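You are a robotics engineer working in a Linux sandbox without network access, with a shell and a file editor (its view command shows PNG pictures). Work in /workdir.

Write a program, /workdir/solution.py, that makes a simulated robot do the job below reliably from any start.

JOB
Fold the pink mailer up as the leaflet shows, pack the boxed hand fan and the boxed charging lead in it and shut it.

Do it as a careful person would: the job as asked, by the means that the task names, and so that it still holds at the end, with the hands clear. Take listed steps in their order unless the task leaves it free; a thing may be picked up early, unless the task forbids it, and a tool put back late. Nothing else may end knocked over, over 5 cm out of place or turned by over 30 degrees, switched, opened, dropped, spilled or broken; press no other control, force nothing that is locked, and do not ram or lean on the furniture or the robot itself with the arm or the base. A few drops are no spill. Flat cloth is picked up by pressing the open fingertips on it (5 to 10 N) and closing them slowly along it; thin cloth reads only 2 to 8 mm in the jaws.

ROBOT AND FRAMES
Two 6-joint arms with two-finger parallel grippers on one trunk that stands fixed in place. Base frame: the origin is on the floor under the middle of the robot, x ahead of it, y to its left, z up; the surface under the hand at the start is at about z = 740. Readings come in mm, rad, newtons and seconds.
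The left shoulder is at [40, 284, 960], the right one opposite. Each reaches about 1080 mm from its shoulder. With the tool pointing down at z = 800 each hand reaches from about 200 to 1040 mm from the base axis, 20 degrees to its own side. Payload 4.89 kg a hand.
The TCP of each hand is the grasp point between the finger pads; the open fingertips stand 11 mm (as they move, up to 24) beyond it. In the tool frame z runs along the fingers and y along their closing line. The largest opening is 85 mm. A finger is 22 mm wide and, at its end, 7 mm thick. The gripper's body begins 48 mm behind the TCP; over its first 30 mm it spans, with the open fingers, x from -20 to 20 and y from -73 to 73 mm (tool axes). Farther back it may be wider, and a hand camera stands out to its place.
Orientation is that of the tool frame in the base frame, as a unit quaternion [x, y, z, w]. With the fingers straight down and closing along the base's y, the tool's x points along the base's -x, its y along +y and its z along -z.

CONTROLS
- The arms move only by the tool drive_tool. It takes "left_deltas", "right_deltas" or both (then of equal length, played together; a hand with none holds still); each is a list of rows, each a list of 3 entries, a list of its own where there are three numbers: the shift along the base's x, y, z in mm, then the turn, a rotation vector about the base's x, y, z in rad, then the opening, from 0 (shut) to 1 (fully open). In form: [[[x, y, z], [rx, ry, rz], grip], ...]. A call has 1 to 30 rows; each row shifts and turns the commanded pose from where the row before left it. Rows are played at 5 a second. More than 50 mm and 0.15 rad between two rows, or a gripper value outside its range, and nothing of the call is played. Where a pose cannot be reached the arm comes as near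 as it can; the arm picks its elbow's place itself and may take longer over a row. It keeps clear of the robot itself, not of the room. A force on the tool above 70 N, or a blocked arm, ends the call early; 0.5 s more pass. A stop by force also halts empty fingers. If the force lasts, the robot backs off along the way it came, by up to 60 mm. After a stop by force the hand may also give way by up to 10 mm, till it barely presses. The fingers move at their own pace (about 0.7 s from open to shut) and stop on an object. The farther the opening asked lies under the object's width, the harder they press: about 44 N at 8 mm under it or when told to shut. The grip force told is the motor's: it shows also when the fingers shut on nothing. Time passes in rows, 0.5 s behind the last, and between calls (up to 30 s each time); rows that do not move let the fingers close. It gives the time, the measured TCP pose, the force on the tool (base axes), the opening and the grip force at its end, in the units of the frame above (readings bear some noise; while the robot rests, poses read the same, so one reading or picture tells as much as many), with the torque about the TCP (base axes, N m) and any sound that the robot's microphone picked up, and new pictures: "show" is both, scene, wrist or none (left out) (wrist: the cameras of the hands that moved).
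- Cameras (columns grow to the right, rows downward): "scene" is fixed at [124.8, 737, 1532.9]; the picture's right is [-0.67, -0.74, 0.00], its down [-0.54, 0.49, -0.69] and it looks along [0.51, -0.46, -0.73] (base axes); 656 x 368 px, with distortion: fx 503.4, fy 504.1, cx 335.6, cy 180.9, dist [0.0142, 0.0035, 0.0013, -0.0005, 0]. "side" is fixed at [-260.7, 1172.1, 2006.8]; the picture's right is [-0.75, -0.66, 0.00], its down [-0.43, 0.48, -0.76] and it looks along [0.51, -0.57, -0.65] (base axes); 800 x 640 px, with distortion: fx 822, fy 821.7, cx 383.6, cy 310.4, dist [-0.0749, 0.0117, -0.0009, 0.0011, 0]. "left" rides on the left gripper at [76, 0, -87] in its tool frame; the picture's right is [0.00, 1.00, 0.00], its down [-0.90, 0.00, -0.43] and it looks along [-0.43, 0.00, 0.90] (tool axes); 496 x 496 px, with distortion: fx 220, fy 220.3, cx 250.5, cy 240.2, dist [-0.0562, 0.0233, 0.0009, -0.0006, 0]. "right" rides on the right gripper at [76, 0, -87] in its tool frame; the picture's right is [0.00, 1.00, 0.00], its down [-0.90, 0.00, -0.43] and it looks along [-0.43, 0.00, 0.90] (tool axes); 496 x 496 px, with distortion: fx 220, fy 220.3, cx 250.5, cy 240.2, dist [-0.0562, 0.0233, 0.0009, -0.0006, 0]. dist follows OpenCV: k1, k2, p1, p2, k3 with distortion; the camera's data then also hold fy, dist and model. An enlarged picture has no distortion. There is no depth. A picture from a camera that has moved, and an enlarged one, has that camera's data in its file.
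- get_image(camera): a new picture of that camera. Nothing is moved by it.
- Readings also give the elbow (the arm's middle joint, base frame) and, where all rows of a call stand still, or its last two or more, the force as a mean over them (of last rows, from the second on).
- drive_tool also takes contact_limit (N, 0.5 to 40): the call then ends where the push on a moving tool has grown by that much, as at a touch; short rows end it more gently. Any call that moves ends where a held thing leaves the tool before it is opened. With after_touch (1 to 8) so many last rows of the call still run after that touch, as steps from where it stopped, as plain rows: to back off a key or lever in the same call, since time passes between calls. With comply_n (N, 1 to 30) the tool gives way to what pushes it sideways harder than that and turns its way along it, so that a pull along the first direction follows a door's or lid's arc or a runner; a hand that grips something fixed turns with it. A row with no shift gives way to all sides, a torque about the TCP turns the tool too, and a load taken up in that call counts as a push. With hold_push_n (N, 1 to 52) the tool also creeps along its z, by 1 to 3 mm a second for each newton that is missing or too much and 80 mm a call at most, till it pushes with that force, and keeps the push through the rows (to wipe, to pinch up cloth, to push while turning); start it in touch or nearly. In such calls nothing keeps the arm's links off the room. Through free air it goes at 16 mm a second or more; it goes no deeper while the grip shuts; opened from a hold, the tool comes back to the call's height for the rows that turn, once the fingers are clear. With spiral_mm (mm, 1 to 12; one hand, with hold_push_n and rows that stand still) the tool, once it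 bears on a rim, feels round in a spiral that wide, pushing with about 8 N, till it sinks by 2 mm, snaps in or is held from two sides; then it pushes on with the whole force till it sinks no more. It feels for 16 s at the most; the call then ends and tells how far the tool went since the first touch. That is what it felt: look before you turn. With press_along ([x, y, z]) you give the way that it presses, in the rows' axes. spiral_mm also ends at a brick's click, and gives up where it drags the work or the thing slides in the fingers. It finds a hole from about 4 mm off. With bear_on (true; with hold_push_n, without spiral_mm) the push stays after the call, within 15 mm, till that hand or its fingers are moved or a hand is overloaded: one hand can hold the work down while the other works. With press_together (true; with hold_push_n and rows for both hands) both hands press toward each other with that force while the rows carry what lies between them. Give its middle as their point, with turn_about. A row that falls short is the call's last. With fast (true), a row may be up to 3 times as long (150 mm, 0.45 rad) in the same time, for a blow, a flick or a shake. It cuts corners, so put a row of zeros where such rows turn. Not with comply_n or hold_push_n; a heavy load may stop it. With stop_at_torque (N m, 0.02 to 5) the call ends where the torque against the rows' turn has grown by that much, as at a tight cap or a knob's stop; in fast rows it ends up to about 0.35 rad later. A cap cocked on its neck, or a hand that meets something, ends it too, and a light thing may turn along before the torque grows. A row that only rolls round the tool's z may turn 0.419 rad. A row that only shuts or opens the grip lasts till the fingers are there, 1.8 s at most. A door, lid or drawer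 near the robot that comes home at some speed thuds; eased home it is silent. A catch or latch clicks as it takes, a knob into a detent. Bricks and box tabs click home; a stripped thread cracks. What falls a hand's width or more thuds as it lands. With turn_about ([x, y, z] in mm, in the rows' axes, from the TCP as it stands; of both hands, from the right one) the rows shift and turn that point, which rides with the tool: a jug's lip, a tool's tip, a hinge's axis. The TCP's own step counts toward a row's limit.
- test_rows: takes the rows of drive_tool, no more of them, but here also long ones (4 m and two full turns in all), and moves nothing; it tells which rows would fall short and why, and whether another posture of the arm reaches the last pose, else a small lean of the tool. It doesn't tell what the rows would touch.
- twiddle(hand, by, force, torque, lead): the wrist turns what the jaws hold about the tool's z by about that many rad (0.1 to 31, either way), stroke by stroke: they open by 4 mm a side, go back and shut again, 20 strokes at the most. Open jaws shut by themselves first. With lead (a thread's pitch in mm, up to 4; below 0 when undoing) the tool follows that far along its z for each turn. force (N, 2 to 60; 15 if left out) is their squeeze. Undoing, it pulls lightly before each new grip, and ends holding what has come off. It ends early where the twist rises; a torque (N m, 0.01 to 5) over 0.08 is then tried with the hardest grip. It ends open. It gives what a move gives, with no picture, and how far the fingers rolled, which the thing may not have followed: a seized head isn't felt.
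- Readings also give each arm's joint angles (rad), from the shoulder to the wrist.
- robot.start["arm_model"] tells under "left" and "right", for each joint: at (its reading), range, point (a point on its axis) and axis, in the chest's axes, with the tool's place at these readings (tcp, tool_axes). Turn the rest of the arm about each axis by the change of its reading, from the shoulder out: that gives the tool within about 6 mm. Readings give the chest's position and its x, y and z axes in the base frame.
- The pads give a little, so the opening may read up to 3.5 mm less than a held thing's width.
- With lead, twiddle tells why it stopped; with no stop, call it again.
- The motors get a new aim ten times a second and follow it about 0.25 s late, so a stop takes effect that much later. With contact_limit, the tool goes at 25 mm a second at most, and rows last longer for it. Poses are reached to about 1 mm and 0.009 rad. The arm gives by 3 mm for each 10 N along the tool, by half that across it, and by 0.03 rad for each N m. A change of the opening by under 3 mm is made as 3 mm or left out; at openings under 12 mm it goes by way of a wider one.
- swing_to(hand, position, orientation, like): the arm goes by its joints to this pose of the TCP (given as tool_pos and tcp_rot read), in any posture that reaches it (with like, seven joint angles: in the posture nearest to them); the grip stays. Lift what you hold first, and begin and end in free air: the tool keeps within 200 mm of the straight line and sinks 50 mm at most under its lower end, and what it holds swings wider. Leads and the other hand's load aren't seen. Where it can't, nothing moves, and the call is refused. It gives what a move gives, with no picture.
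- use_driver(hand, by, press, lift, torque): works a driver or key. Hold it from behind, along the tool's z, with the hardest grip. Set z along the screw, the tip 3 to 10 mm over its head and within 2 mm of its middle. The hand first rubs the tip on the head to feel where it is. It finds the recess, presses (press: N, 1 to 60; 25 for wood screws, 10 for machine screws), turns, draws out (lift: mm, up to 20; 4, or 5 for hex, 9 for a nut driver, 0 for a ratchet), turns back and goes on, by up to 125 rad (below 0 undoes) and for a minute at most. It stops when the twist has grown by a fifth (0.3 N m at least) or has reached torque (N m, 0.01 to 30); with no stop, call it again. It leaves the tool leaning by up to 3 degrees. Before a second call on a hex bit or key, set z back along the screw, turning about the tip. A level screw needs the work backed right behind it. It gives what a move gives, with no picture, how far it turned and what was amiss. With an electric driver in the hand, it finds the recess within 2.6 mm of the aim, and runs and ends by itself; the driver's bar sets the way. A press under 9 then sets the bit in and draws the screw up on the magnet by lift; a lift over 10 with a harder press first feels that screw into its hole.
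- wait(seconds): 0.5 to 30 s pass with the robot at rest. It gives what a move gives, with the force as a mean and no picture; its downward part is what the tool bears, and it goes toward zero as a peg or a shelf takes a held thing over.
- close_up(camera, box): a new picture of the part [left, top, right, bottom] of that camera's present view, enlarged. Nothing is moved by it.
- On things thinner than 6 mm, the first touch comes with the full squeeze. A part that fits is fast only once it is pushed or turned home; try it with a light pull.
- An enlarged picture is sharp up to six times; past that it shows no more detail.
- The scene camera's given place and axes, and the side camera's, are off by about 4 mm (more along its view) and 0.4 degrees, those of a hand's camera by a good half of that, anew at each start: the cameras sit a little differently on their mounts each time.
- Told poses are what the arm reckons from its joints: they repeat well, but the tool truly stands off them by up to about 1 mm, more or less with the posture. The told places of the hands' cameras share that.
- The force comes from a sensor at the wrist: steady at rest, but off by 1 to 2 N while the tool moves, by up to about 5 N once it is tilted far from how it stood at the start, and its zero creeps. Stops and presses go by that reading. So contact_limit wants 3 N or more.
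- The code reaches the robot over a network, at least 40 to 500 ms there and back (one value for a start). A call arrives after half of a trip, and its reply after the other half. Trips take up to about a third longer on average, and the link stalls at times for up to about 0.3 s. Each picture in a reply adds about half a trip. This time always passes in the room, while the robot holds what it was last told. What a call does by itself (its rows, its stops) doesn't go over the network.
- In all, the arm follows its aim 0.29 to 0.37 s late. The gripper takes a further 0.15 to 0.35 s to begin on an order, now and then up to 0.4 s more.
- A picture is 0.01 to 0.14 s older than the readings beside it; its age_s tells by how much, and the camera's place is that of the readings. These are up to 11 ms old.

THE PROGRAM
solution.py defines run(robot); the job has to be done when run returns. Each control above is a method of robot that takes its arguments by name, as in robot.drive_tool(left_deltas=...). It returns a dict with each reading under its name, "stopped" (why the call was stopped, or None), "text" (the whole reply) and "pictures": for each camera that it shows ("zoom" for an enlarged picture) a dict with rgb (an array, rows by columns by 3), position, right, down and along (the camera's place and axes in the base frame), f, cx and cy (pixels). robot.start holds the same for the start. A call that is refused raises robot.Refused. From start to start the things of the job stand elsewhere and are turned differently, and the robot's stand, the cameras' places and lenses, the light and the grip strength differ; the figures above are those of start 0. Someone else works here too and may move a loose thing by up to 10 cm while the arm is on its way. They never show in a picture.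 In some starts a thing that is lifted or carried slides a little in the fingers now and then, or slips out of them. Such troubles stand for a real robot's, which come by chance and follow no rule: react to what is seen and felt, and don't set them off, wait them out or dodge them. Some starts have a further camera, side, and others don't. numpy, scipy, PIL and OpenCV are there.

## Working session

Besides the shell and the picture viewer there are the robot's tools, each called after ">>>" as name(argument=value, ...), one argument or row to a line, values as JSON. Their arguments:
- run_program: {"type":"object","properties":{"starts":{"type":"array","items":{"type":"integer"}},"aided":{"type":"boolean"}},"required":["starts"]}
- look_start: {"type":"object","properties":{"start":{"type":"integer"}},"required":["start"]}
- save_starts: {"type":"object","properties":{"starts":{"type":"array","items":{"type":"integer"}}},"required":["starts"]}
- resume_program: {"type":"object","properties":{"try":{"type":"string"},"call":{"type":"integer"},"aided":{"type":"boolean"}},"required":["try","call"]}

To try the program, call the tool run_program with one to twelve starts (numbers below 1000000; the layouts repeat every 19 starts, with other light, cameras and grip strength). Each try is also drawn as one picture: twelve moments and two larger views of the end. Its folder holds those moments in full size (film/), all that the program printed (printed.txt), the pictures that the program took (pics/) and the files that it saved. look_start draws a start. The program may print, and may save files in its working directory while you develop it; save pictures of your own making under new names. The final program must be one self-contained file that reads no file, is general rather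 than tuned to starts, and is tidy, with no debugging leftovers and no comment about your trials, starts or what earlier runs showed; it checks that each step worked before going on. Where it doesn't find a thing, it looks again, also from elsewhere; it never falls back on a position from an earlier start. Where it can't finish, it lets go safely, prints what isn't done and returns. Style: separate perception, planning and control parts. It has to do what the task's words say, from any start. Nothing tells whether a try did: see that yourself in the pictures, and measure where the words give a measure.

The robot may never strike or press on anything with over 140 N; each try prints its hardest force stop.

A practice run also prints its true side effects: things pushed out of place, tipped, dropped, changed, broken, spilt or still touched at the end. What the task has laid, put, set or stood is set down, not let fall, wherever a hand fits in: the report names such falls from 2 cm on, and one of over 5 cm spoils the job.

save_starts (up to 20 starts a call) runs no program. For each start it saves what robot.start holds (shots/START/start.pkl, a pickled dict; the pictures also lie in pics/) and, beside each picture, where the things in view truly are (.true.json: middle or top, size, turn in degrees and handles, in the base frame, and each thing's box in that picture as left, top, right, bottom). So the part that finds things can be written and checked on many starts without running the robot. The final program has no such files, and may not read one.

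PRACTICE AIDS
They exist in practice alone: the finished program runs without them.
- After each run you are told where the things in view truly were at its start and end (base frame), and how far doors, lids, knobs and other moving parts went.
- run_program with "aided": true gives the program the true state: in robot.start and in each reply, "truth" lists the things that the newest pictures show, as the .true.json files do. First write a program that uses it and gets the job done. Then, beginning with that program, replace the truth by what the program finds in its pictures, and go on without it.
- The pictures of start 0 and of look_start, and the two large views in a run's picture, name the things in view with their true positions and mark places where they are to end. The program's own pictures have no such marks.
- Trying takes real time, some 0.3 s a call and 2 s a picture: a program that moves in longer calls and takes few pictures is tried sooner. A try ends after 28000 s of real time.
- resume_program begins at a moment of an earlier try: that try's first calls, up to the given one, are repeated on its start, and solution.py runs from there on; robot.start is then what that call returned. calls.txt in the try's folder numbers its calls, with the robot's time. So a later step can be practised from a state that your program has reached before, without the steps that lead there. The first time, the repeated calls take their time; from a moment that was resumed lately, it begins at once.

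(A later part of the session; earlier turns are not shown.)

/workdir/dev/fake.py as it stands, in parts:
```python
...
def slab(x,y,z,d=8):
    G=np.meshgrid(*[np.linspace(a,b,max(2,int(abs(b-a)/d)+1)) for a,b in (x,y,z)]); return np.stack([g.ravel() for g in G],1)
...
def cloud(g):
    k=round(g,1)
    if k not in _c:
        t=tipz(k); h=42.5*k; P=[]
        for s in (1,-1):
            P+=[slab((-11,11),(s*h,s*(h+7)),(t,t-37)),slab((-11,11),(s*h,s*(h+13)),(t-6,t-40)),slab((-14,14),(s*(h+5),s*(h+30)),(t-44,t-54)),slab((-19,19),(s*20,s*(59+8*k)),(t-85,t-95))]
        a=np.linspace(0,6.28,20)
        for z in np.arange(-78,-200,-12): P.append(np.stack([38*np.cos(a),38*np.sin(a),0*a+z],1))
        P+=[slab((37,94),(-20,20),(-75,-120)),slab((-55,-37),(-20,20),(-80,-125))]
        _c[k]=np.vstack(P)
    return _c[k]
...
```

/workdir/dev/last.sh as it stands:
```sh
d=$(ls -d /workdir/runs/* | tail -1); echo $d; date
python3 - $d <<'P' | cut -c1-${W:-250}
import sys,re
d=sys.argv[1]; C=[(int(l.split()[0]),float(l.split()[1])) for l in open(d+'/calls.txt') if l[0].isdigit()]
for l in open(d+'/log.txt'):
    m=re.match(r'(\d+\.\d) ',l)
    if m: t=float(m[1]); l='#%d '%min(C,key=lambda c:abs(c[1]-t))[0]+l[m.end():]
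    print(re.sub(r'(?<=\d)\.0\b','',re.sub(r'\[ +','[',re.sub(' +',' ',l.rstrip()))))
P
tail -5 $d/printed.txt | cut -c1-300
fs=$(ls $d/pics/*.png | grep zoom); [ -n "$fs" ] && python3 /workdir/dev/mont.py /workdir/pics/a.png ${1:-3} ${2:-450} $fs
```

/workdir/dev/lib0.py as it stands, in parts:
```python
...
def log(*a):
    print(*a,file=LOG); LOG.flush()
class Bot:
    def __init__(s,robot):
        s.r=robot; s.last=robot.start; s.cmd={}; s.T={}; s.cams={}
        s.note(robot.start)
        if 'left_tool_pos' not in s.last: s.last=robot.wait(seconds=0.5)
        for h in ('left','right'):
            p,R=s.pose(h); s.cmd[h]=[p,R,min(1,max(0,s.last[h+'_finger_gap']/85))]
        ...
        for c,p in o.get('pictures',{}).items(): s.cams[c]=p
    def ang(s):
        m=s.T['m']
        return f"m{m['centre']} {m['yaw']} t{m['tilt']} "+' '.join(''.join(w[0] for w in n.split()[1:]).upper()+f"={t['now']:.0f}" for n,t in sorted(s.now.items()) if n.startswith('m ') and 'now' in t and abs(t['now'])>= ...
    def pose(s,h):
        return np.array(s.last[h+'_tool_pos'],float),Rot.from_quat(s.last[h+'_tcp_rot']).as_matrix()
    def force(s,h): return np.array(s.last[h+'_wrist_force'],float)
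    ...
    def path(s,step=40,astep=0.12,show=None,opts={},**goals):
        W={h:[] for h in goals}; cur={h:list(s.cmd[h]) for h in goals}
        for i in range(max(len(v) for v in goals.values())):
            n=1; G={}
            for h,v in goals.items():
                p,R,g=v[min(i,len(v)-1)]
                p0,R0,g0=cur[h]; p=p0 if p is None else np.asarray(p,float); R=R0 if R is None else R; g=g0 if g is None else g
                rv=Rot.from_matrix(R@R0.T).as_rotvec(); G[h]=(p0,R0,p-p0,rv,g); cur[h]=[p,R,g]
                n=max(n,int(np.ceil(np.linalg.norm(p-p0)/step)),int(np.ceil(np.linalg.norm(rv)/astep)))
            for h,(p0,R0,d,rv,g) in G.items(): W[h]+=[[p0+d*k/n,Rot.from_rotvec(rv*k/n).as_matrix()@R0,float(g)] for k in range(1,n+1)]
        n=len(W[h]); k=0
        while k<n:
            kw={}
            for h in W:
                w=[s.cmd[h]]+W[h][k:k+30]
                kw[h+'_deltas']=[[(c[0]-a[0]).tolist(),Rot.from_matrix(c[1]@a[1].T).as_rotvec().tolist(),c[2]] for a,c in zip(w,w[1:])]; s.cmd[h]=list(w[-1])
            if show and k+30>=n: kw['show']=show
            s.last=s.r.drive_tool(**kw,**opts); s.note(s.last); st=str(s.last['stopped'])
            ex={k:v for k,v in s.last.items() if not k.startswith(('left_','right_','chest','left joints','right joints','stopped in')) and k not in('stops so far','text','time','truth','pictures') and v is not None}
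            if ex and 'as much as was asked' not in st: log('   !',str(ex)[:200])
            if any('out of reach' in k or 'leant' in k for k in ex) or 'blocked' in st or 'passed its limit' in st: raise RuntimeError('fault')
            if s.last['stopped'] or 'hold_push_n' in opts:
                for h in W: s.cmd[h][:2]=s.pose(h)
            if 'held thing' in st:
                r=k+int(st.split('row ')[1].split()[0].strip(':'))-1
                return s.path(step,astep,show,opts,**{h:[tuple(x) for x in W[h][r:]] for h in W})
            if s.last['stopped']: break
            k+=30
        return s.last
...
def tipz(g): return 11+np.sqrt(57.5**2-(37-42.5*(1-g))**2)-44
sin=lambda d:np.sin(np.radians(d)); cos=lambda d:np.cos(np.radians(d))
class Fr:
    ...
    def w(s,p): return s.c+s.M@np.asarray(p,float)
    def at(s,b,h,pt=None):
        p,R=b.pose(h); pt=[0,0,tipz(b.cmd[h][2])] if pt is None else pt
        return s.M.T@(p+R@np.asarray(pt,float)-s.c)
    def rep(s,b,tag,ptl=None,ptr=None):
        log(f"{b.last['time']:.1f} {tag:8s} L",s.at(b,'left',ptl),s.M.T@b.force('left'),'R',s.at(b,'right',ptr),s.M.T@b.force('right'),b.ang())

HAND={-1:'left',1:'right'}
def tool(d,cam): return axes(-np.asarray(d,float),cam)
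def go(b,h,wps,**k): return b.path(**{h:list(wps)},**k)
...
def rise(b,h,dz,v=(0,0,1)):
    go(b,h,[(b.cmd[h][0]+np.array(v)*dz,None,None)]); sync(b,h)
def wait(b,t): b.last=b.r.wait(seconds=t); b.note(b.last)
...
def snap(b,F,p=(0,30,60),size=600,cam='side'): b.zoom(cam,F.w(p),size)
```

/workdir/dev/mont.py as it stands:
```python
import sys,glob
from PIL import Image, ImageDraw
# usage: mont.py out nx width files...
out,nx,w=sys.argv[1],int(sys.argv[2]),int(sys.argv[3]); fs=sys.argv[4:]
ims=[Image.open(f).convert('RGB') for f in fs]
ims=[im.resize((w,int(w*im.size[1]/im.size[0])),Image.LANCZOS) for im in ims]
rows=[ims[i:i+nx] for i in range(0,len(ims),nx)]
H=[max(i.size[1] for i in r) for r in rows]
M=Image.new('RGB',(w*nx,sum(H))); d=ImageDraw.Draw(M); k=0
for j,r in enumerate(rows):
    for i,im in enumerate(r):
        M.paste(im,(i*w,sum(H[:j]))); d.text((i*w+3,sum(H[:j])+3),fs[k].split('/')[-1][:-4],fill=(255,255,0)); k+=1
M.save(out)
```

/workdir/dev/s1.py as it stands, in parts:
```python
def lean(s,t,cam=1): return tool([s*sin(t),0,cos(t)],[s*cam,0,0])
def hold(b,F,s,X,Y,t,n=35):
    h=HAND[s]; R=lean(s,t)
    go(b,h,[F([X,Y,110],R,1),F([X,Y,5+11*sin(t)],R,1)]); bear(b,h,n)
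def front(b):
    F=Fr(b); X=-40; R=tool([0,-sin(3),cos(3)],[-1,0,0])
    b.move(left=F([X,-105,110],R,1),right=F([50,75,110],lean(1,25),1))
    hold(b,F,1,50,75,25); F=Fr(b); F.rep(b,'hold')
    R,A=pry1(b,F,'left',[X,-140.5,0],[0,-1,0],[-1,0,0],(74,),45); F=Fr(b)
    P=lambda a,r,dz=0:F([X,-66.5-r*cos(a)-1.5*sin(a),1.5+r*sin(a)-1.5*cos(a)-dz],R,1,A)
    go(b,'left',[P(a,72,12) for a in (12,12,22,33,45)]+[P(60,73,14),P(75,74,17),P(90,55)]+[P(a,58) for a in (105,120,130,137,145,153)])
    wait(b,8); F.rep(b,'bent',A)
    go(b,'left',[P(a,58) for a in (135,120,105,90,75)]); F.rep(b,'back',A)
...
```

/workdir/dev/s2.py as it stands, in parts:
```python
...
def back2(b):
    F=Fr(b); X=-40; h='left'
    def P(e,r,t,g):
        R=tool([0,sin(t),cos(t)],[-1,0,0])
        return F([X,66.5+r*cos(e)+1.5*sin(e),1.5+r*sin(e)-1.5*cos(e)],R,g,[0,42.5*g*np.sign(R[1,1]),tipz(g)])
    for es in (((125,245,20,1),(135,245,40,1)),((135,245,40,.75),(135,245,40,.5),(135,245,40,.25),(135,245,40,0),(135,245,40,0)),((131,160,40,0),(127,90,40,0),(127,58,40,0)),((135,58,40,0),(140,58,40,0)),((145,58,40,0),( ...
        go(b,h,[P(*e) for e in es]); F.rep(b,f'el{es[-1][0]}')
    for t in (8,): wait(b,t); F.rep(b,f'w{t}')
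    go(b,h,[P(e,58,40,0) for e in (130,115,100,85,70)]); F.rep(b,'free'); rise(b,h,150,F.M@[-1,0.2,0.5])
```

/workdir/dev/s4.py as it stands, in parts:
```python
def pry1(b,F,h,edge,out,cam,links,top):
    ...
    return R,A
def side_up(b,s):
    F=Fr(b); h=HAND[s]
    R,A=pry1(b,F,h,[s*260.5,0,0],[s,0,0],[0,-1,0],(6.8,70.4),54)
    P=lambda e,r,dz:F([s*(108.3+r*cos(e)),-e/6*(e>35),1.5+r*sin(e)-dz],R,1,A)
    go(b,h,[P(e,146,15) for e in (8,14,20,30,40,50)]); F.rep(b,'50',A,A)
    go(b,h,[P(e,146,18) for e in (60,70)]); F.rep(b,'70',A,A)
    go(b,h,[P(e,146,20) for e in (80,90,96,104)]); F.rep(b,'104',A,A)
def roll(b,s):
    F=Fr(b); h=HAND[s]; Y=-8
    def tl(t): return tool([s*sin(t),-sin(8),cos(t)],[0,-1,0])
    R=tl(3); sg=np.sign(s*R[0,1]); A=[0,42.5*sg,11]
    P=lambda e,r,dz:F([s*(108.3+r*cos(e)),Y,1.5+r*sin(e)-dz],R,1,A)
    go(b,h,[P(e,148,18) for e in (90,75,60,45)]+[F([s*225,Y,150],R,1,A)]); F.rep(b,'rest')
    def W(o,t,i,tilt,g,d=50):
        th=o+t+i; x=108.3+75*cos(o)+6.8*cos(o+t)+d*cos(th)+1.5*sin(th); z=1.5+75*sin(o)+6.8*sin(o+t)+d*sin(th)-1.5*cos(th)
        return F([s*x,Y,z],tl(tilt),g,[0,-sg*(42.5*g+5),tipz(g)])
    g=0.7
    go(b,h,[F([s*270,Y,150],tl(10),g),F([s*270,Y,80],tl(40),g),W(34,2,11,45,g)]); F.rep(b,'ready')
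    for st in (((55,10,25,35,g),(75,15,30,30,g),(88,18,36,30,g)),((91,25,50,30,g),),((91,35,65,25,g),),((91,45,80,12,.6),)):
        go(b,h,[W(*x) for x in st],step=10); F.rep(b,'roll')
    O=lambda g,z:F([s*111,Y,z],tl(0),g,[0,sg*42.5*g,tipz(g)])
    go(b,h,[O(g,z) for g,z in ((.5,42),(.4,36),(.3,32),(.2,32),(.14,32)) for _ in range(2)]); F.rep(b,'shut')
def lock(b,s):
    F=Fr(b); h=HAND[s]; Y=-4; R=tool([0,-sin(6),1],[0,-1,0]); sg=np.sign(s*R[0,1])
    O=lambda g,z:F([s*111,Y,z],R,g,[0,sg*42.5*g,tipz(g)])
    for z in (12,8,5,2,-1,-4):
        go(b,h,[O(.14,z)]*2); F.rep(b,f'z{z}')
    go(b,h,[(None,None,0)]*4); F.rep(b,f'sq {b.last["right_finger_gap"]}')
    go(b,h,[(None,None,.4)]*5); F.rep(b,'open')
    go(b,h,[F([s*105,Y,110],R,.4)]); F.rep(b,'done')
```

View /workdir/pics/a.png

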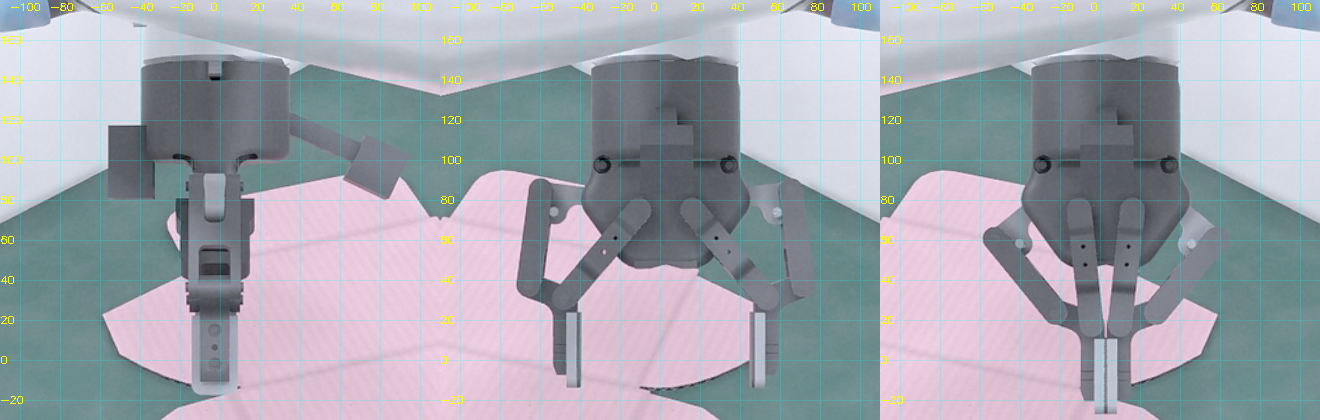

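```bash
cd /workdir/dev; python3 - <<'P'
s=open('lib0.py').read()
old=s[s.index("    def ang(s):"):s.index("    def pose(s,h)")]
new='''    def ang(s,full=False):
        m=s.T['m']; D={''.join(w[0] for w in n.split()[1:]).upper():t['now'] for n,t in sorted(s.T.items()) if n.startswith('m ') and 'now' in t}
        out=[f'{k}={v:.0f}' for k,v in D.items() if abs(v-(0 if full else s.told.get(k,0)))>=1.5]
        for o in out: s.told[o.split('=')[0]]=D[o.split('=')[0]]
        q=np.array([*m['centre'],m['yaw'],m['tilt']])
        if full or np.abs(q-s.told.get('m',0)).max()>1.5: s.told['m']=q; out.append(f'm{q}')
        return ' '.join(out)
'''
s=s.replace(old,new).replace("s.T={}; s.cams={}","s.T={}; s.cams={}; s.told={}; s.moved=['left','right']; s.slips=0")
old=s[s.index("    def rep(s,b"):s.index("HAND={")]
new='''    def rep(s,b,tag,pt=None,ptr=None):
        log(f"{b.last['time']:.1f} {tag}",*[f"{h[0].upper()}{s.at(b,h,pt).round()}{(s.M.T@b.force(h)).round().astype(int)}".replace('.','') for h in b.moved],b.ang(tag.endswith('!')))

'''
s=s.replace(old,new).replace("        n=len(W[h]); k=0\n","        n=len(W[h]); k=0; s.moved=list(goals)\n")
s=s.replace("            if 'held thing' in st:\n","            s.slips=s.slips+1 if 'held thing' in st else 0\n            if s.slips>3: raise RuntimeError('slips')\n            if 'held thing' in st:\n").replace("str(ex)[:200]","str(ex)[12:110]")
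open('lib0.py','w').write(s)
s=open('s1.py').read().replace("145,153)","145,155)"); open('s1.py','w').write(s)
s=open('s2.py').read().replace("(151,58,40,0))","(151,58,40,0),(157,58,40,0))"); open('s2.py','w').write(s)
s=open('fake.py').read()
old=s[s.index("            P+=[slab((-11,11),(s*h"):s.index("        a=np.linspace")]
new='''            P+=[slab((-11,11),(s*h,s*(h+7)),(t,t-37)),slab((-11,11),(s*h,s*(h+13)),(t-6,t-40))]
            for u in np.linspace(0,1,7): P.append(slab((-15,15),(s*(h+3)*(1-u),s*((h+30)*(1-u)+u*(61+7*k))),(t-47-u*(40+12*k),)*2))
        P.append(slab((-19,19),(-17,17),(-48,-100)))
'''
s=s.replace(old,new).replace("np.arange(-78,-200,-12)","np.arange(-102,-200,-12)").replace("slab((37,94),(-20,20),(-75,-120)),slab((-55,-37),(-20,20),(-80,-125))","slab((66,96),(-14,14),(-85,-114)),slab((-54,-31),(-20,20),(-83,-119))")
open('fake.py','w').write(s)
P
cat > s3.py <<'P'
def ears(b,s):
    F=Fr(b); h=HAND[s]; R=lean(s,42)
    def W(e,X,Y,g,z=34): return F([s*X,e*Y,z],R,g,[0,42.5*g*e*np.sign(R[1,1]),tipz(g)])
    go(b,h,[F([s*215,30,70],R,1),W(1,190,112,1,45),W(1,153,112,1)])
    go(b,h,[W(1,155,68,1),W(1,153,55,.75),W(1,148,42,.55),W(1,138,32,.4),W(1,125,26,.3),W(1,110,22,.3)],step=15); F.rep(b,'be')
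    go(b,h,[W(1,190,5,0),W(-1,195,122,0),W(-1,150,122,0)])
    go(b,h,[W(-1,152,68,0),W(-1,148,42,0),W(-1,138,30,0),W(-1,125,24,0),W(-1,110,22,0)],step=20); F.rep(b,'fe')
    R1=tool([s*sin(10),-sin(8),1],[s,0,0]); g=0.86
    go(b,h,[W(-1,190,5,0),F([s*200,4,42],R1,g)]+[(None,None,g)]*3)
    go(b,h,[F([s*58,4,42],R1,g)],step=10); F.rep(b,'swept')
    wait(b,6); F.rep(b,'w')
    go(b,h,[(None,None,0)]*5)
    go(b,h,[F([s*58,-20,110],R1,0),F([s*200,-30,110],R1,0)]); F.rep(b,'free')
def nudge(b,s):
    F=Fr(b); h=HAND[s]; R=tool([s*sin(10),-sin(25),1],[s,0,0])
    go(b,h,[F([s*95,-115,110],R,0),F([s*60,-115,50],R,0)])
    go(b,h,[F([s*60,-75,50],R,0)],step=10); F.rep(b,'nudge')
    go(b,h,[F([s*60,-95,50],R,0),F([s*95,-115,110],R,0)]); F.rep(b,'nudged')
def lidpose(F,bw,l,p,R,g):
    """p,R in the standing lid's frame: origin on the lid hinge, axes as the box's when the lid is upright"""
    M=Rot.from_euler('x',bw+l-90,degrees=True).as_matrix()
    return F(np.array([0,66.5+74.5*cos(bw),1.5+74.5*sin(bw)])+M@p,M@R,g)
def upright(b,s):
    F=Fr(b); h=HAND[s]; R=lean(s,45)
    P=lambda bw,l,g,o=0:lidpose(F,bw,l,[s*(130+o),0,74+o],R,g)
    go(b,h,[P(72,11,1,70),P(72,11,1,10)]); F.rep(b,'around')
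    go(b,h,[P(78,11,.7,3),P(82,11,.4),P(84,11,.2),P(85,11,0)]+[P(85,11,0)]*4); F.rep(b,f'pinched {b.last[h+"_finger_gap"]}')
    for bw,l in ((89,0),(90,-15),(90,-28)):
        go(b,h,[P(bw,l,0)]); F.rep(b,f'{bw} {l}')
    wait(b,5); F.rep(b,'w')
    go(b,h,[P(91,-6,0)]); F.rep(b,'back')
    go(b,h,[P(91,-6,.6)]*5+[P(91,-6,.6,70)]); F.rep(b,'free!')
P
cat > r.py <<'P'
def swap(b,s):
    """hand s works, the other holds"""
    F=Fr(b); hold(b,F,-s,-s*215,0,20); rise(b,HAND[s],100)
def run(robot):
    b=Bot(robot); F=Fr(b); h='left'; X=-40
    def P(e,r,t,g):
        R=tool([0,sin(t),cos(t)],[-1,0,0])
        return F([X,66.5+r*cos(e)+1.5*sin(e),1.5+r*sin(e)-1.5*cos(e)],R,g,[0,42.5*g*np.sign(R[1,1]),tipz(g)])
    b.cmd[h]=list(P(151,58,40,0)); go(b,h,[P(157,58,40,0)]); F.rep(b,'157'); wait(b,8); F.rep(b,'w')
    go(b,h,[P(e,58,40,0) for e in (130,115,100,85,70)]); F.rep(b,'free'); rise(b,h,150,F.M@[-1,0.2,0.5])
    F=Fr(b); go(b,'left',[F([-260,110,110],lean(-1,35),1),F([-240,30,80],lean(-1,35),1)])
    ears(b,-1); swap(b,1); ears(b,1); nudge(b,1); upright(b,1); snap(b,F)
P
cat lib0.py s1.py s2.py s3.py s4.py r.py > ../solution.py; python3 fake.py 5 625 190 -90
```

```text
dry run ok: t 100 calls 38
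```

>>> resume_program(
  try="031_start5",
  call=36,
  aided=true,
)

```text
start 5: the program crashed; ended at 113 s after 11 calls; force stops 1, the hardest at 70 N; side effects: mailer left back ear is still touched; mailer right inner is still touched; picture: runs/033_start5/film.png
truly, at the start (base frame, mm): pink mailer middle [672.0, 166.0, 741.0], turned -92.0 degrees; boxed hand fan middle [630.0, -183.0, 758.0], turned 29.0 degrees; pink mailer inside top [676.0, 166.0, 743.0], turned -92.0 degrees; boxed charging lead middle [839.0, -143.0, 749.0], turned -35.0 degrees; pink mailer left front ear middle [574.0, 305.0, 741.0], turned to -0.0 degrees (shut 90.0, open 0.0); pink mailer left outer wall middle [677.0, 312.0, 741.0], turned to -0.0 degrees (shut 90.0, open 0.0); pink mailer left wall top middle [678.0, 353.0, 741.0], turned to 0.0 degrees (shut 90.0, open 0.0); pink mailer left inner wall middle [680.0, 393.0, 741.0], turned to 0.0 degrees (shut 90.0, open 0.0); electric cross screwdriver middle [663.0, -521.0, 899.0], turned 0.0 degrees; pink mailer right inner wall middle [664.0, -61.0, 741.0], turned to 0.0 degrees (shut 90.0, open 0.0); cross screwdriver middle [748.0, -521.0, 841.0], turned 0.0 degrees; pink mailer right wall top middle [665.0, -21.0, 741.0], turned to 0.0 degrees (shut 90.0, open 0.0); pink mailer front wall middle [568.0, 170.0, 741.0], turned to 0.0 degrees (shut 90.0, open 0.0); way bar (green end pushed in: it drives in; red: o middle [663.0, -526.0, 848.0], slid to 5.0 (shut -5.0, open 5.0); pink mailer left back ear middle [779.0, 298.0, 741.0], turned to 0.0 degrees (shut 90.0, open 0.0); pink mailer right outer wall middle [667.0, 20.0, 741.0], turned to -0.0 degrees (shut 90.0, open 0.0)
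truly, at the end (base frame, mm): pink mailer middle [575.0, 185.0, 742.0], turned -73.0 degrees; boxed hand fan middle [630.0, -183.0, 758.0], turned 29.0 degrees; pink mailer inside top [579.0, 186.0, 743.0], turned -73.0 degrees; boxed charging lead middle [839.0, -143.0, 749.0], turned -35.0 degrees; pink mailer right inner wall middle [640.0, -33.0, 741.0], turned to 0.5 degrees (shut 90.0, open 0.0); pink mailer left back ear middle [609.0, 335.0, 778.0], turned to -16.5 degrees (shut 90.0, open 0.0); pink mailer right wall top middle [628.0, 6.0, 741.0], turned to -0.4 degrees (shut 90.0, open 0.0); pink mailer right outer wall middle [617.0, 45.0, 741.0], turned to 0.1 degrees (shut 90.0, open 0.0); pink mailer left lid wing middle [591.0, 320.0, 881.0], turned to 0.1 degrees (shut 90.0, open 0.0); pink mailer left outer wall middle [534.0, 325.0, 742.0], turned to 0.1 degrees (shut 90.0, open 0.0); pink mailer left wall top middle [522.0, 364.0, 742.0], turned to 0.4 degrees (shut 90.0, open 0.0); pink mailer right front ear middle [539.0, 34.0, 777.0], turned to -12.3 degrees (shut 90.0, open 0.0); pink mailer right back ear middle [684.0, 77.0, 778.0], turned to -14.4 degrees (shut 90.0, open 0.0); pink mailer left inner wall middle [511.0, 403.0, 742.0], turned to 0.0 degrees (shut 90.0, open 0.0); pink mailer back wall middle [639.0, 204.0, 779.0], turned to 89.5 degrees (shut 90.0, open 0.0); pink mailer left front ear middle [462.0, 292.0, 777.0], turned to -12.5 degrees (shut 90.0, open 0.0)
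truly, parts that move: pink mailer left front ear turns from 90 (shut) to 0 (open) degrees: -0 at the start, -27.9 to -0 on the way, -12.5 at the end; pink mailer left outer wall turns from 90 (shut) to 0 (open) degrees: -0 at the start, -14.1 to 2.3 on the way, 0.1 at the end; pink mailer left wall top turns from 90 (shut) to 0 (open) degrees: 0 at the start, 0 to 6.9 on the way, 0.4 at the end; pink mailer left inner wall turns from 90 (shut) to 0 (open) degrees: 0 at the start, 0 to 3.5 on the way, 0 at the end; pink mailer right inner wall turns from 90 (shut) to 0 (open) degrees: 0 at the start, 0 to 3.8 on the way, 0.5 at the end; pink mailer right wall top turns from 90 (shut) to 0 (open) degrees: 0 at the start, -1.1 to 2.5 on the way, -0.4 at the end; pink mailer front wall turns from 90 (shut) to 0 (open) degrees: 0 at the start, 0 to 147.2 on the way, 80.7 at the end; way bar (green end pushed in: it drives in; red: o slides from -5 (shut) to 5 (open) mm: 5 at the start, 5 to 5 on the way, 5 at the end
Traceback (most recent call last):
  File "solution.py", line 232, in run
    ears(b,-1); swap(b,1); ears(b,1); nudge(b,1); upright(b,1); snap(b,F)
    ~~~~^^^^^^
  File "solution.py", line 154, in ears
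    go(b,h,[W(-1,190,5,0),F([s*200,4,42],R1,g)]+[(None,None,g)]*3)
    ~~^^^^^^^^^^^^^^^^^^^^^^^^^^^^^^^^^^^^^^^^^^^^^^^^^^^^^^^^^^^^
  File "solution.py", line 90, in go
    def go(b,h,wps,**k): return b.path(**{h:list(wps)},**k)
                                ~~~~~~^^^^^^^^^^^^^^^^^^^^^
  File "solution.py", line 60, in path
    if any('out of reach' in k or 'leant' in k for k in ex) or 'blocked' in st or 'passed its limit' in st: raise RuntimeError('fault')
                                                                                                            ^^^^^^^^^^^^^^^^^^^^^^^^^^^
RuntimeError: fault
```

```bash
cd /workdir; bash dev/last.sh 1 600
```

```text
/workdir/runs/033_start5
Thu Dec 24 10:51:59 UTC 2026
#37 157 L[-40 20 36][4 14 26] BW=145 FW=86 LBE=-16 L=11 RBE=-16 RFE=-13 m[624. 191. 741. -90. 0.]
#38 w L[-40 17 32][3 9 18] BW=150 FW=81 LBE=-34 L=5 RBE=-34
#39 free L[-39 88 56][4 4 2] BW=92 LBE=-14 L=13 RBE=-14
#43 be L[-121 15 40][-26 10 8] LBE=26 LFE=-13 LIW=4 LOW=-14 LWT=7 ROW=4 m[617. 188. 748. -88. 4.]
 ! 'stopped in row 8 (right hand): the held thing left the tool; the commanded pose is now the measur
#46 fe L[-121 -21 37][-30 -3 3] LBE=-18 LIW=0 LOW=0 LWT=1 ROW=0 m[571. 163. 742. -73. 0.]
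 ! 'stopped in row 3 (right hand): the force on the tool passed its limit at 70 N (the readings are f
                                ~~~~~~^^^^^^^^^^^^^^^^^^^^^
  File "solution.py", line 60, in path
    if any('out of reach' in k or 'leant' in k for k in ex) or 'blocked' in st or 'passed its limit' in st: raise RuntimeError('fault')
                                                                                                            ^^^^^^^^^^^^^^^^^^^^^^^^^^^
RuntimeError: faultls: cannot access '/workdir/runs/033_start5/pics/*.png': No such file or directory
```

```bash
cd /workdir/dev; python3 - <<'P'
s=open('s3.py').read()
old=s[s.index("    def W(e,X"):s.index("    go(b,h,[F([s*58,4,42]")]
new='''    def W(e,X,Y,z=15): return F([s*X,e*Y,z],R,0)
    for e in (1,-1):
        go(b,h,[W(e,195,122,40),W(e,150,122)])
        go(b,h,[W(e,152,68),W(e,148,42)],step=20); F.rep(b,f'ear{e}')
        go(b,h,[W(e,138,30),W(e,125,24),W(e,110,22),W(e,92,20)],step=20); F.rep(b,f'ear{e}')
        go(b,h,[W(e,140,10,20),W(e,195,5,40)])
    R1=tool([s*sin(10),-sin(8),1],[s,0,0]); g=0.86
    go(b,h,[F([s*200,4,42],R1,g)]+[(None,None,g)]*3); F.rep(b,'ready')
    go(b,h,[F([s*110,4,42],R1,g)],step=10); F.rep(b,'half')
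'''
open('s3.py','w').write(s.replace(old,new))
P
cat > r.py <<'P'
def swap(b,s):
    """hand s works, the other holds"""
    F=Fr(b); hold(b,F,-s,-s*215,0,20); rise(b,HAND[s],60); go(b,HAND[s],[F([s*225,40,70],lean(s,35),0)]*3)
def run(robot):
    b=Bot(robot); F=Fr(b); h='left'; X=-40
    rise(b,h,150,F.M@[-1,0.2,0.5])
    F=Fr(b); go(b,'left',[F([-240,122,90],lean(-1,35),0)])
    ears(b,-1); swap(b,1); ears(b,1); nudge(b,1); upright(b,1); snap(b,F)
P
cat lib0.py s1.py s2.py s3.py s4.py r.py > ../solution.py; python3 fake.py 5 625 190 -90
```

```text
dry run ok: t 99 calls 46
```

>>> resume_program(
  try="033_start5",
  call=39,
  aided=true,
)

```text
start 5: the program ran to its end; ended at 205 s after 47 calls; force stops 0; side effects: mailer left inner is still touched; picture: runs/034_start5/film.png
truly, at the start (base frame, mm): pink mailer middle [672.0, 166.0, 741.0], turned -92.0 degrees; boxed hand fan middle [630.0, -183.0, 758.0], turned 29.0 degrees; pink mailer inside top [676.0, 166.0, 743.0], turned -92.0 degrees; boxed charging lead middle [839.0, -143.0, 749.0], turned -35.0 degrees; pink mailer left front ear middle [574.0, 305.0, 741.0], turned to -0.0 degrees (shut 90.0, open 0.0); pink mailer left outer wall middle [677.0, 312.0, 741.0], turned to -0.0 degrees (shut 90.0, open 0.0); pink mailer left wall top middle [678.0, 353.0, 741.0], turned to 0.0 degrees (shut 90.0, open 0.0); pink mailer left inner wall middle [680.0, 393.0, 741.0], turned to 0.0 degrees (shut 90.0, open 0.0); electric cross screwdriver middle [663.0, -521.0, 899.0], turned 0.0 degrees; pink mailer right inner wall middle [664.0, -61.0, 741.0], turned to 0.0 degrees (shut 90.0, open 0.0); cross screwdriver middle [748.0, -521.0, 841.0], turned 0.0 degrees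; pink mailer right wall top middle [665.0, -21.0, 741.0], turned to 0.0 degrees (shut 90.0, open 0.0); pink mailer front wall middle [568.0, 170.0, 741.0], turned to 0.0 degrees (shut 90.0, open 0.0); way bar (green end pushed in: it drives in; red: o middle [663.0, -526.0, 848.0], slid to 5.0 (shut -5.0, open 5.0); pink mailer left back ear middle [779.0, 298.0, 741.0], turned to 0.0 degrees (shut 90.0, open 0.0); pink mailer right outer wall middle [667.0, 20.0, 741.0], turned to -0.0 degrees (shut 90.0, open 0.0)
truly, at the end (base frame, mm): pink mailer middle [626.0, 191.0, 742.0], turned -90.0 degrees; boxed hand fan middle [630.0, -183.0, 758.0], turned 29.0 degrees; pink mailer inside top [630.0, 191.0, 743.0], turned -90.0 degrees; boxed charging lead middle [839.0, -143.0, 749.0], turned -35.0 degrees; pink mailer left inner wall middle [626.0, 418.0, 741.0], turned to 0.8 degrees (shut 90.0, open 0.0); pink mailer left wall top middle [626.0, 378.0, 741.0], turned to -0.7 degrees (shut 90.0, open 0.0); pink mailer left outer wall middle [626.0, 337.0, 742.0], turned to -0.0 degrees (shut 90.0, open 0.0); pink mailer left back ear middle [664.0, 296.0, 779.0], turned to 89.8 degrees (shut 90.0, open 0.0); pink mailer left front ear middle [588.0, 295.0, 779.0], turned to 90.6 degrees (shut 90.0, open 0.0); pink mailer right lid wing middle [707.0, 66.0, 881.0], turned to 0.4 degrees (shut 90.0, open 0.0); pink mailer left lid wing middle [707.0, 317.0, 881.0], turned to 0.0 degrees (shut 90.0, open 0.0); pink mailer tuck flap middle [718.0, 191.0, 978.0], turned to 7.5 degrees (shut 90.0, open 0.0); pink mailer right back ear middle [665.0, 86.0, 779.0], turned to 89.2 degrees (shut 90.0, open 0.0); pink mailer back wall middle [695.0, 191.0, 779.0], turned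 to 87.2 degrees (shut 90.0, open 0.0); pink mailer front wall middle [558.0, 191.0, 779.0], turned to 87.7 degrees (shut 90.0, open 0.0); pink mailer lid middle [707.0, 191.0, 881.0], turned to -6.5 degrees (shut 90.0, open 0.0)
truly, parts that move: pink mailer left front ear turns from 90 (shut) to 0 (open) degrees: -0 at the start, -12.6 to 153.8 on the way, 90.6 at the end; pink mailer left outer wall turns from 90 (shut) to 0 (open) degrees: -0 at the start, -0.6 to 0.1 on the way, -0 at the end; pink mailer left wall top turns from 90 (shut) to 0 (open) degrees: 0 at the start, -0.8 to 0.4 on the way, -0.7 at the end; pink mailer left inner wall turns from 90 (shut) to 0 (open) degrees: 0 at the start, 0 to 0.9 on the way, 0.8 at the end; pink mailer right inner wall turns from 90 (shut) to 0 (open) degrees: 0 at the start, 0 to 0.8 on the way, 0.7 at the end; pink mailer right wall top turns from 90 (shut) to 0 (open) degrees: 0 at the start, -0.8 to 0 on the way, -0.7 at the end; pink mailer front wall turns from 90 (shut) to 0 (open) degrees: 0 at the start, 0 to 89.2 on the way, 87.7 at the end; way bar (green end pushed in: it drives in; red: o slides from -5 (shut) to 5 (open) mm: 5 at the start, 5 to 5 on the way, 5 at the end
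```

```bash
cd /workdir; sed -i 's/^tail -5 .*//' dev/last.sh; bash dev/last.sh 1 600
```

```text
/workdir/runs/034_start5
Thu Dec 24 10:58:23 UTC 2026
#43 ear1 L[-149 43 15][-1 1 -1] BW=92 FW=81 LBE=38 LFE=-13 L=13 RBE=-14 RFE=-13 m[624. 191. 742. -90. 0.]
#44 ear1 L[-93 20 15][-2 0 -1] LBE=117
#47 ear-1 L[-149 -42 15][-2 -2 -2] LBE=59 LFE=41
#48 ear-1 L[-94 -21 17][-5 -8 6] FW=87 LBE=72 LFE=116
#50 ready L[-200 5 41][-1 -1 -1] LBE=59 LFE=58
#51 half L[-111 4 41][-3 -1 0] BW=84 LBE=103 LFE=101
#52 swept L[-58 5 41][-2 -1 -1] BW=77 FW=78 LBE=153 LFE=154
#53 w L[-58 5 41][-2 -1 0]
#55 free L[-200 -30 110][-1 -1 -1] BW=75 FW=87 LBE=90 LFE=91
#61 ear1 R[148 42 14][1 2 0] RBE=42
#62 ear1 R[92 20 15][2 0 0] BW=91 RBE=118
#65 ear-1 R[149 -43 15][1 -2 0] RBE=59 RFE=40 m[626. 191. 742. -90. 0.]
#66 ear-1 R[93 -21 16][5 -4 4] RBE=68 RFE=119
#68 ready R[201 4 41][1 -1 0] RBE=56 RFE=60
#69 half R[111 4 41][3 0 0] FW=85 RBE=103 RFE=103
#70 swept R[59 4 42][2 -1 0] BW=76 FW=77 RBE=151 RFE=154
#71 w R[59 4 42][1 -1 0]
#73 free R[200 -31 110][0 0 0] BW=68 FW=88 RBE=89 RFE=91
#75 nudge R[61 -76 49][1 -2 0] FW=89
#76 nudged R[95 -115 109][0 -1 -1] FW=88
#77 around R[140 100 156][1 0 0] TF=8
#78 pinched 2.6 R[131 65 149][1 1 2] L=11
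#79 89 0 R[131 70 150][1 2 3] L=2
#80 90 -15 R[131 86 148][0 2 3] L=-13
#81 90 -28 R[131 103 143][1 4 4] L=-24
#82 w R[131 103 142][2 4 4]
#83 back R[131 72 150][1 0 2] L=-7
#84 free! R[201 77 219][0 0 0] BW=87 FW=88 LBE=90 LFE=91 L=-6 RBE=89 RFE=91 TF=8 m[626. 191. 742. -90. 0.]
```

```bash
cd /workdir/dev; cat >> s3.py <<'P'
def swap(b,s):
    F=Fr(b); hold(b,F,-s,-s*215,0,20); rise(b,HAND[s],60); go(b,HAND[s],[F([s*225,40,70],lean(s,35),0)]*3)
P
sed -i "s/        go(b,h,\[O(.14,z)\]\*2); F.rep(b,f'z{z}')/        go(b,h,[O(.14,z)]*2); F.rep(b,f'z{z}')\n        if b.force(h)[2]>30: break/" s4.py
cat > r.py <<'P'
def run(robot):
    b=Bot(robot); F=Fr(b)
    go(b,'right',[F([225,0,130],tool([0,0,1],[0,-1,0]),1)])
    side_up(b,1); roll(b,1); lock(b,1); snap(b,F,(100,0,60),300,'scene')
P
cat lib0.py s1.py s2.py s3.py s4.py r.py > ../solution.py; python3 fake.py 5 625 190 -90
```

```text
WARN ['lock:221', 'run:229'] right table 735.0
dry run ok: t 44 calls 26
```

>>> resume_program(
  try="034_start5",
  call=84,
  aided=true,
)

```text
start 5: the program ran to its end; ended at 251 s after 22 calls; force stops 0; side effects: mailer left inner is still touched; picture: runs/035_start5/film.png
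truly, at the start (base frame, mm): pink mailer middle [672.0, 166.0, 741.0], turned -92.0 degrees; boxed hand fan middle [630.0, -183.0, 758.0], turned 29.0 degrees; pink mailer inside top [676.0, 166.0, 743.0], turned -92.0 degrees; boxed charging lead middle [839.0, -143.0, 749.0], turned -35.0 degrees; pink mailer left front ear middle [574.0, 305.0, 741.0], turned to -0.0 degrees (shut 90.0, open 0.0); pink mailer left outer wall middle [677.0, 312.0, 741.0], turned to -0.0 degrees (shut 90.0, open 0.0); pink mailer left wall top middle [678.0, 353.0, 741.0], turned to 0.0 degrees (shut 90.0, open 0.0); pink mailer left inner wall middle [680.0, 393.0, 741.0], turned to 0.0 degrees (shut 90.0, open 0.0); electric cross screwdriver middle [663.0, -521.0, 899.0], turned 0.0 degrees; pink mailer right inner wall middle [664.0, -61.0, 741.0], turned to 0.0 degrees (shut 90.0, open 0.0); cross screwdriver middle [748.0, -521.0, 841.0], turned 0.0 degrees; pink mailer right wall top middle [665.0, -21.0, 741.0], turned to 0.0 degrees (shut 90.0, open 0.0); pink mailer front wall middle [568.0, 170.0, 741.0], turned to 0.0 degrees (shut 90.0, open 0.0); way bar (green end pushed in: it drives in; red: o middle [663.0, -526.0, 848.0], slid to 5.0 (shut -5.0, open 5.0); pink mailer left back ear middle [779.0, 298.0, 741.0], turned to 0.0 degrees (shut 90.0, open 0.0); pink mailer right outer wall middle [667.0, 20.0, 741.0], turned to -0.0 degrees (shut 90.0, open 0.0)
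truly, at the end (base frame, mm): pink mailer middle [627.0, 191.0, 742.0], turned -90.0 degrees; boxed hand fan middle [630.0, -183.0, 758.0], turned 29.0 degrees; pink mailer inside top [631.0, 191.0, 743.0], turned -90.0 degrees; boxed charging lead middle [839.0, -143.0, 749.0], turned -35.0 degrees; pink mailer left inner wall middle [626.0, 418.0, 741.0], turned to 0.9 degrees (shut 90.0, open 0.0); pink mailer left wall top middle [626.0, 378.0, 741.0], turned to -0.8 degrees (shut 90.0, open 0.0); pink mailer right wall top middle [627.0, 86.0, 817.0], turned to 80.1 degrees (shut 90.0, open 0.0); pink mailer left outer wall middle [626.0, 337.0, 742.0], turned to -0.0 degrees (shut 90.0, open 0.0); pink mailer right lid wing middle [707.0, 66.0, 881.0], turned to 0.4 degrees (shut 90.0, open 0.0); pink mailer right inner wall middle [627.0, 90.0, 781.0], turned to 99.2 degrees (shut 90.0, open 0.0); pink mailer right outer wall middle [627.0, 83.0, 779.0], turned to 89.7 degrees (shut 90.0, open 0.0); pink mailer right front ear middle [589.0, 86.0, 779.0], turned to 89.6 degrees (shut 90.0, open 0.0); pink mailer left back ear middle [664.0, 296.0, 779.0], turned to 89.7 degrees (shut 90.0, open 0.0); pink mailer left front ear middle [588.0, 296.0, 779.0], turned to 90.5 degrees (shut 90.0, open 0.0); pink mailer lid middle [707.0, 191.0, 881.0], turned to -6.5 degrees (shut 90.0, open 0.0); pink mailer front wall middle [558.0, 191.0, 779.0], turned to 87.6 degrees (shut 90.0, open 0.0)
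truly, parts that move: pink mailer left front ear turns from 90 (shut) to 0 (open) degrees: -0 at the start, -12.6 to 153.8 on the way, 90.5 at the end; pink mailer left outer wall turns from 90 (shut) to 0 (open) degrees: -0 at the start, -0.6 to 1.9 on the way, -0 at the end; pink mailer left wall top turns from 90 (shut) to 0 (open) degrees: 0 at the start, -0.8 to 0.4 on the way, -0.8 at the end; pink mailer left inner wall turns from 90 (shut) to 0 (open) degrees: 0 at the start, 0 to 0.9 on the way, 0.9 at the end; pink mailer right inner wall turns from 90 (shut) to 0 (open) degrees: 0 at the start, 0 to 100.3 on the way, 99.2 at the end; pink mailer right wall top turns from 90 (shut) to 0 (open) degrees: 0 at the start, -0.8 to 93.7 on the way, 80.1 at the end; pink mailer front wall turns from 90 (shut) to 0 (open) degrees: 0 at the start, 0 to 89.2 on the way, 87.6 at the end; way bar (green end pushed in: it drives in; red: o slides from -5 (shut) to 5 (open) mm: 5 at the start, 5 to 5 on the way, 5 at the end
```

```bash
cd /workdir; bash dev/last.sh 1 600
```

```text
/workdir/runs/035_start5
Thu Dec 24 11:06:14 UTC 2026
#88 in R[263 1 0][16 0 3] BW=87 FW=88 LBE=90 LFE=91 L=-6 RBE=89 RFE=91 TF=8 m[626. 191. 742. -90. 0.]
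#89 pry R[233 1 59][5 0 3] RIW=35 RWT=18
#90 free R[267 0 4][0 0 0] RIW=13 RWT=4
#91 50 R[202 -8 98][2 0 0] LOW=2 RIW=34 ROW=21 RWT=18 m[626. 191. 745. -90. 2.]
#92 70 R[158 -11 121][2 -1 1] LOW=-0 RIW=32 ROW=47 m[626. 191. 742. -90. 0.]
#93 104 R[74 -17 123][1 -1 1] RIW=26 ROW=90 RWT=13
#94 rest R[184 -7 151][0 0 0] RIW=15 ROW=43 RWT=6
#95 ready R[237 -8 58][1 -1 0]
#96 roll R[102 -8 97][3 0 1] RIW=32 ROW=90 RWT=18
#97 roll R[87 -8 78][3 -1 2] RIW=35 RWT=42
#98 roll R[86 -7 59][1 -1 2] RWT=67
#99 roll R[91 -8 45][0 0 2] RIW=34 ROW=88 RWT=94
#100 shut R[102 -7 33][-9 0 3] RFE=90 RIW=94 RWT=77
#101 z12 R[101 -5 27][-3 -12 33]
 ! lick, click'}
#102 sq 9.6 R[105 -5 24][4 -11 27] RIW=100 ROW=90 RWT=80
#103 open R[105 -5 25][0 -1 0]
#104 done R[106 -4 108][0 0 0]
```

```bash
cd /workdir/dev; python3 - <<'P'
s=open('lib0.py').read().replace("str(ex)[12:110]","str(ex)[:100]"); open('lib0.py','w').write(s)
s=open('s4.py').read()
s=s[:s.index("def side_up")]+'''def side_up(b,s):
    F=Fr(b); h=HAND[s]
    R,A=pry1(b,F,h,[s*262,0,0],[s,0,0],[0,-1,0],(6.8,72),54); sg=np.sign(A[1])
    P=lambda e,dz,t=3,g=1:F([s*(108.3+146*cos(e)),0,1.5+146*sin(e)-dz],tool([s*sin(t),0,cos(t)],[0,-1,0]),g,[0,sg*42.5*g,tipz(g)])
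    go(b,h,[P(e,15) for e in (8,14,20,30,40,50)]+[P(60,18,3,.8),P(70,18,3,.7),P(80,20,6,.6),P(90,20,9,.5),P(100,20,12,.5)]); F.rep(b,'up')
    go(b,h,[P(e,16,12,.5) for e in (90,75,60,45)]+[F([s*205,0,150],R,.7)]); F.rep(b,'rest')
def roll(b,s):
    F=Fr(b); h=HAND[s]; Y=-4
    def tl(t): return tool([s*sin(t),0,cos(t)],[0,-1,0])
    sg=np.sign(s*tl(0)[0,1])
    def W(o,t,i,tilt,g,d=50):
        th=o+t+i; x=108.3+75*cos(o)+6.8*cos(o+t)+d*cos(th)+1.5*sin(th); z=1.5+75*sin(o)+6.8*sin(o+t)+d*sin(th)-1.5*cos(th)
        return F([s*x,Y,z],tl(tilt),g,[0,-sg*(42.5*g+5),tipz(g)])
    g=0.7
    go(b,h,[F([s*270,Y,150],tl(10),g),F([s*270,Y,80],tl(40),g),W(34,2,11,45,g)])
    for st in (((55,10,25,35,g),(75,15,30,30,g),(88,18,36,30,g)),((91,25,50,30,g),(91,35,65,25,g),(91,45,80,12,.6))):
        go(b,h,[W(*x) for x in st],step=15); F.rep(b,'roll')
    O=lambda g,z:F([s*110.5,Y,z],tl(0),g,[0,sg*42.5*g,tipz(g)])
    go(b,h,[O(g,z) for g,z in ((.5,42),(.4,37),(.3,34),(.2,34)) for _ in range(2)]); F.rep(b,'shut')
    go(b,h,[F([s*104.9,Y,34],tl(0),0)]*5); F.rep(b,f'sq {b.last[h+"_finger_gap"]}')
'''
open('s4.py','w').write(s)
P
cat > r.py <<'P'
def run(robot):
    b=Bot(robot); F=Fr(b); R=tool([0,-sin(8),1],[0,-1,0])
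    go(b,'right',[F([104.9,-8,33],R,0)]*5); F.rep(b,'sq!')
    rise(b,'left',60); go(b,'left',[F([-225,0,90],tool([0,0,1],[0,-1,0]),1)])
    side_up(b,-1); roll(b,-1)
    b.path(left=[(None,None,.4)]*5,right=[(None,None,.4)]*5); F.rep(b,'open!')
    rise(b,'left',90); rise(b,'right',90); F.rep(b,'done!'); snap(b,F,(0,0,60),400,'scene')
P
cat lib0.py s1.py s2.py s3.py s4.py r.py > ../solution.py; python3 fake.py 5 625 190 -90
```

```text
dry run ok: t 38 calls 19
```

>>> resume_program(
  try="035_start5",
  call=100,
  aided=true,
)

```text
start 5: the program ran to its end; ended at 287 s after 21 calls; force stops 0; side effects: mailer left side is still touched; mailer left inner is still touched; picture: runs/036_start5/film.png
truly, at the start (base frame, mm): pink mailer middle [672.0, 166.0, 741.0], turned -92.0 degrees; boxed hand fan middle [630.0, -183.0, 758.0], turned 29.0 degrees; pink mailer inside top [676.0, 166.0, 743.0], turned -92.0 degrees; boxed charging lead middle [839.0, -143.0, 749.0], turned -35.0 degrees; pink mailer left front ear middle [574.0, 305.0, 741.0], turned to -0.0 degrees (shut 90.0, open 0.0); pink mailer left outer wall middle [677.0, 312.0, 741.0], turned to -0.0 degrees (shut 90.0, open 0.0); pink mailer left wall top middle [678.0, 353.0, 741.0], turned to 0.0 degrees (shut 90.0, open 0.0); pink mailer left inner wall middle [680.0, 393.0, 741.0], turned to 0.0 degrees (shut 90.0, open 0.0); electric cross screwdriver middle [663.0, -521.0, 899.0], turned 0.0 degrees; pink mailer right inner wall middle [664.0, -61.0, 741.0], turned to 0.0 degrees (shut 90.0, open 0.0); cross screwdriver middle [748.0, -521.0, 841.0], turned 0.0 degrees; pink mailer right wall top middle [665.0, -21.0, 741.0], turned to 0.0 degrees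 (shut 90.0, open 0.0); pink mailer front wall middle [568.0, 170.0, 741.0], turned to 0.0 degrees (shut 90.0, open 0.0); way bar (green end pushed in: it drives in; red: o middle [663.0, -526.0, 848.0], slid to 5.0 (shut -5.0, open 5.0); pink mailer left back ear middle [779.0, 298.0, 741.0], turned to 0.0 degrees (shut 90.0, open 0.0); pink mailer right outer wall middle [667.0, 20.0, 741.0], turned to -0.0 degrees (shut 90.0, open 0.0)
truly, at the end (base frame, mm): pink mailer middle [625.0, 205.0, 769.0], turned -91.0 degrees; boxed hand fan middle [630.0, -183.0, 758.0], turned 29.0 degrees; pink mailer inside top [629.0, 205.0, 771.0], turned -91.0 degrees; boxed charging lead middle [839.0, -143.0, 749.0], turned -35.0 degrees; pink mailer left wall top middle [626.0, 307.0, 873.0], turned to 63.9 degrees (shut 90.0, open 0.0); pink mailer left inner wall middle [626.0, 270.0, 860.0], turned to 49.0 degrees (shut 90.0, open 0.0); pink mailer left outer wall middle [626.0, 310.0, 834.0], turned to 75.1 degrees (shut 90.0, open 0.0); pink mailer left front ear middle [588.0, 298.0, 833.0], turned to 88.1 degrees (shut 90.0, open 0.0); pink mailer left back ear middle [665.0, 298.0, 833.0], turned to 88.4 degrees (shut 90.0, open 0.0); pink mailer right wall top middle [624.0, 84.0, 816.0], turned to 74.6 degrees (shut 90.0, open 0.0); pink mailer left lid wing middle [708.0, 290.0, 936.0], turned to 0.0 degrees (shut 90.0, open 0.0); pink mailer right lid wing middle [705.0, 48.0, 872.0], turned to 0.4 degrees (shut 90.0, open 0.0); pink mailer right inner wall middle [624.0, 97.0, 782.0], turned to 104.7 degrees (shut 90.0, open 0.0); pink mailer right outer wall middle [624.0, 91.0, 778.0], turned to 89.8 degrees (shut 90.0, open 0.0); pink mailer right front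 ear middle [586.0, 94.0, 779.0], turned to 89.6 degrees (shut 90.0, open 0.0); pink mailer right back ear middle [663.0, 94.0, 779.0], turned to 89.6 degrees (shut 90.0, open 0.0)
truly, parts that move: pink mailer left front ear turns from 90 (shut) to 0 (open) degrees: -0 at the start, -0 to 90.6 on the way, 88.1 at the end; pink mailer left outer wall turns from 90 (shut) to 0 (open) degrees: -0 at the start, -1.2 to 90.3 on the way, 75.1 at the end; pink mailer left wall top turns from 90 (shut) to 0 (open) degrees: 0 at the start, -0.8 to 98.6 on the way, 63.9 at the end; pink mailer left inner wall turns from 90 (shut) to 0 (open) degrees: 0 at the start, 0 to 79 on the way, 49 at the end; pink mailer right inner wall turns from 90 (shut) to 0 (open) degrees: 0 at the start, 0 to 110 on the way, 104.7 at the end; pink mailer right wall top turns from 90 (shut) to 0 (open) degrees: 0 at the start, -0.7 to 93.7 on the way, 74.6 at the end; pink mailer front wall turns from 90 (shut) to 0 (open) degrees: 0 at the start, 0 to 87.7 on the way, 86.5 at the end; way bar (green end pushed in: it drives in; red: o slides from -5 (shut) to 5 (open) mm: 5 at the start, 5 to 5 on the way, 5 at the end
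```

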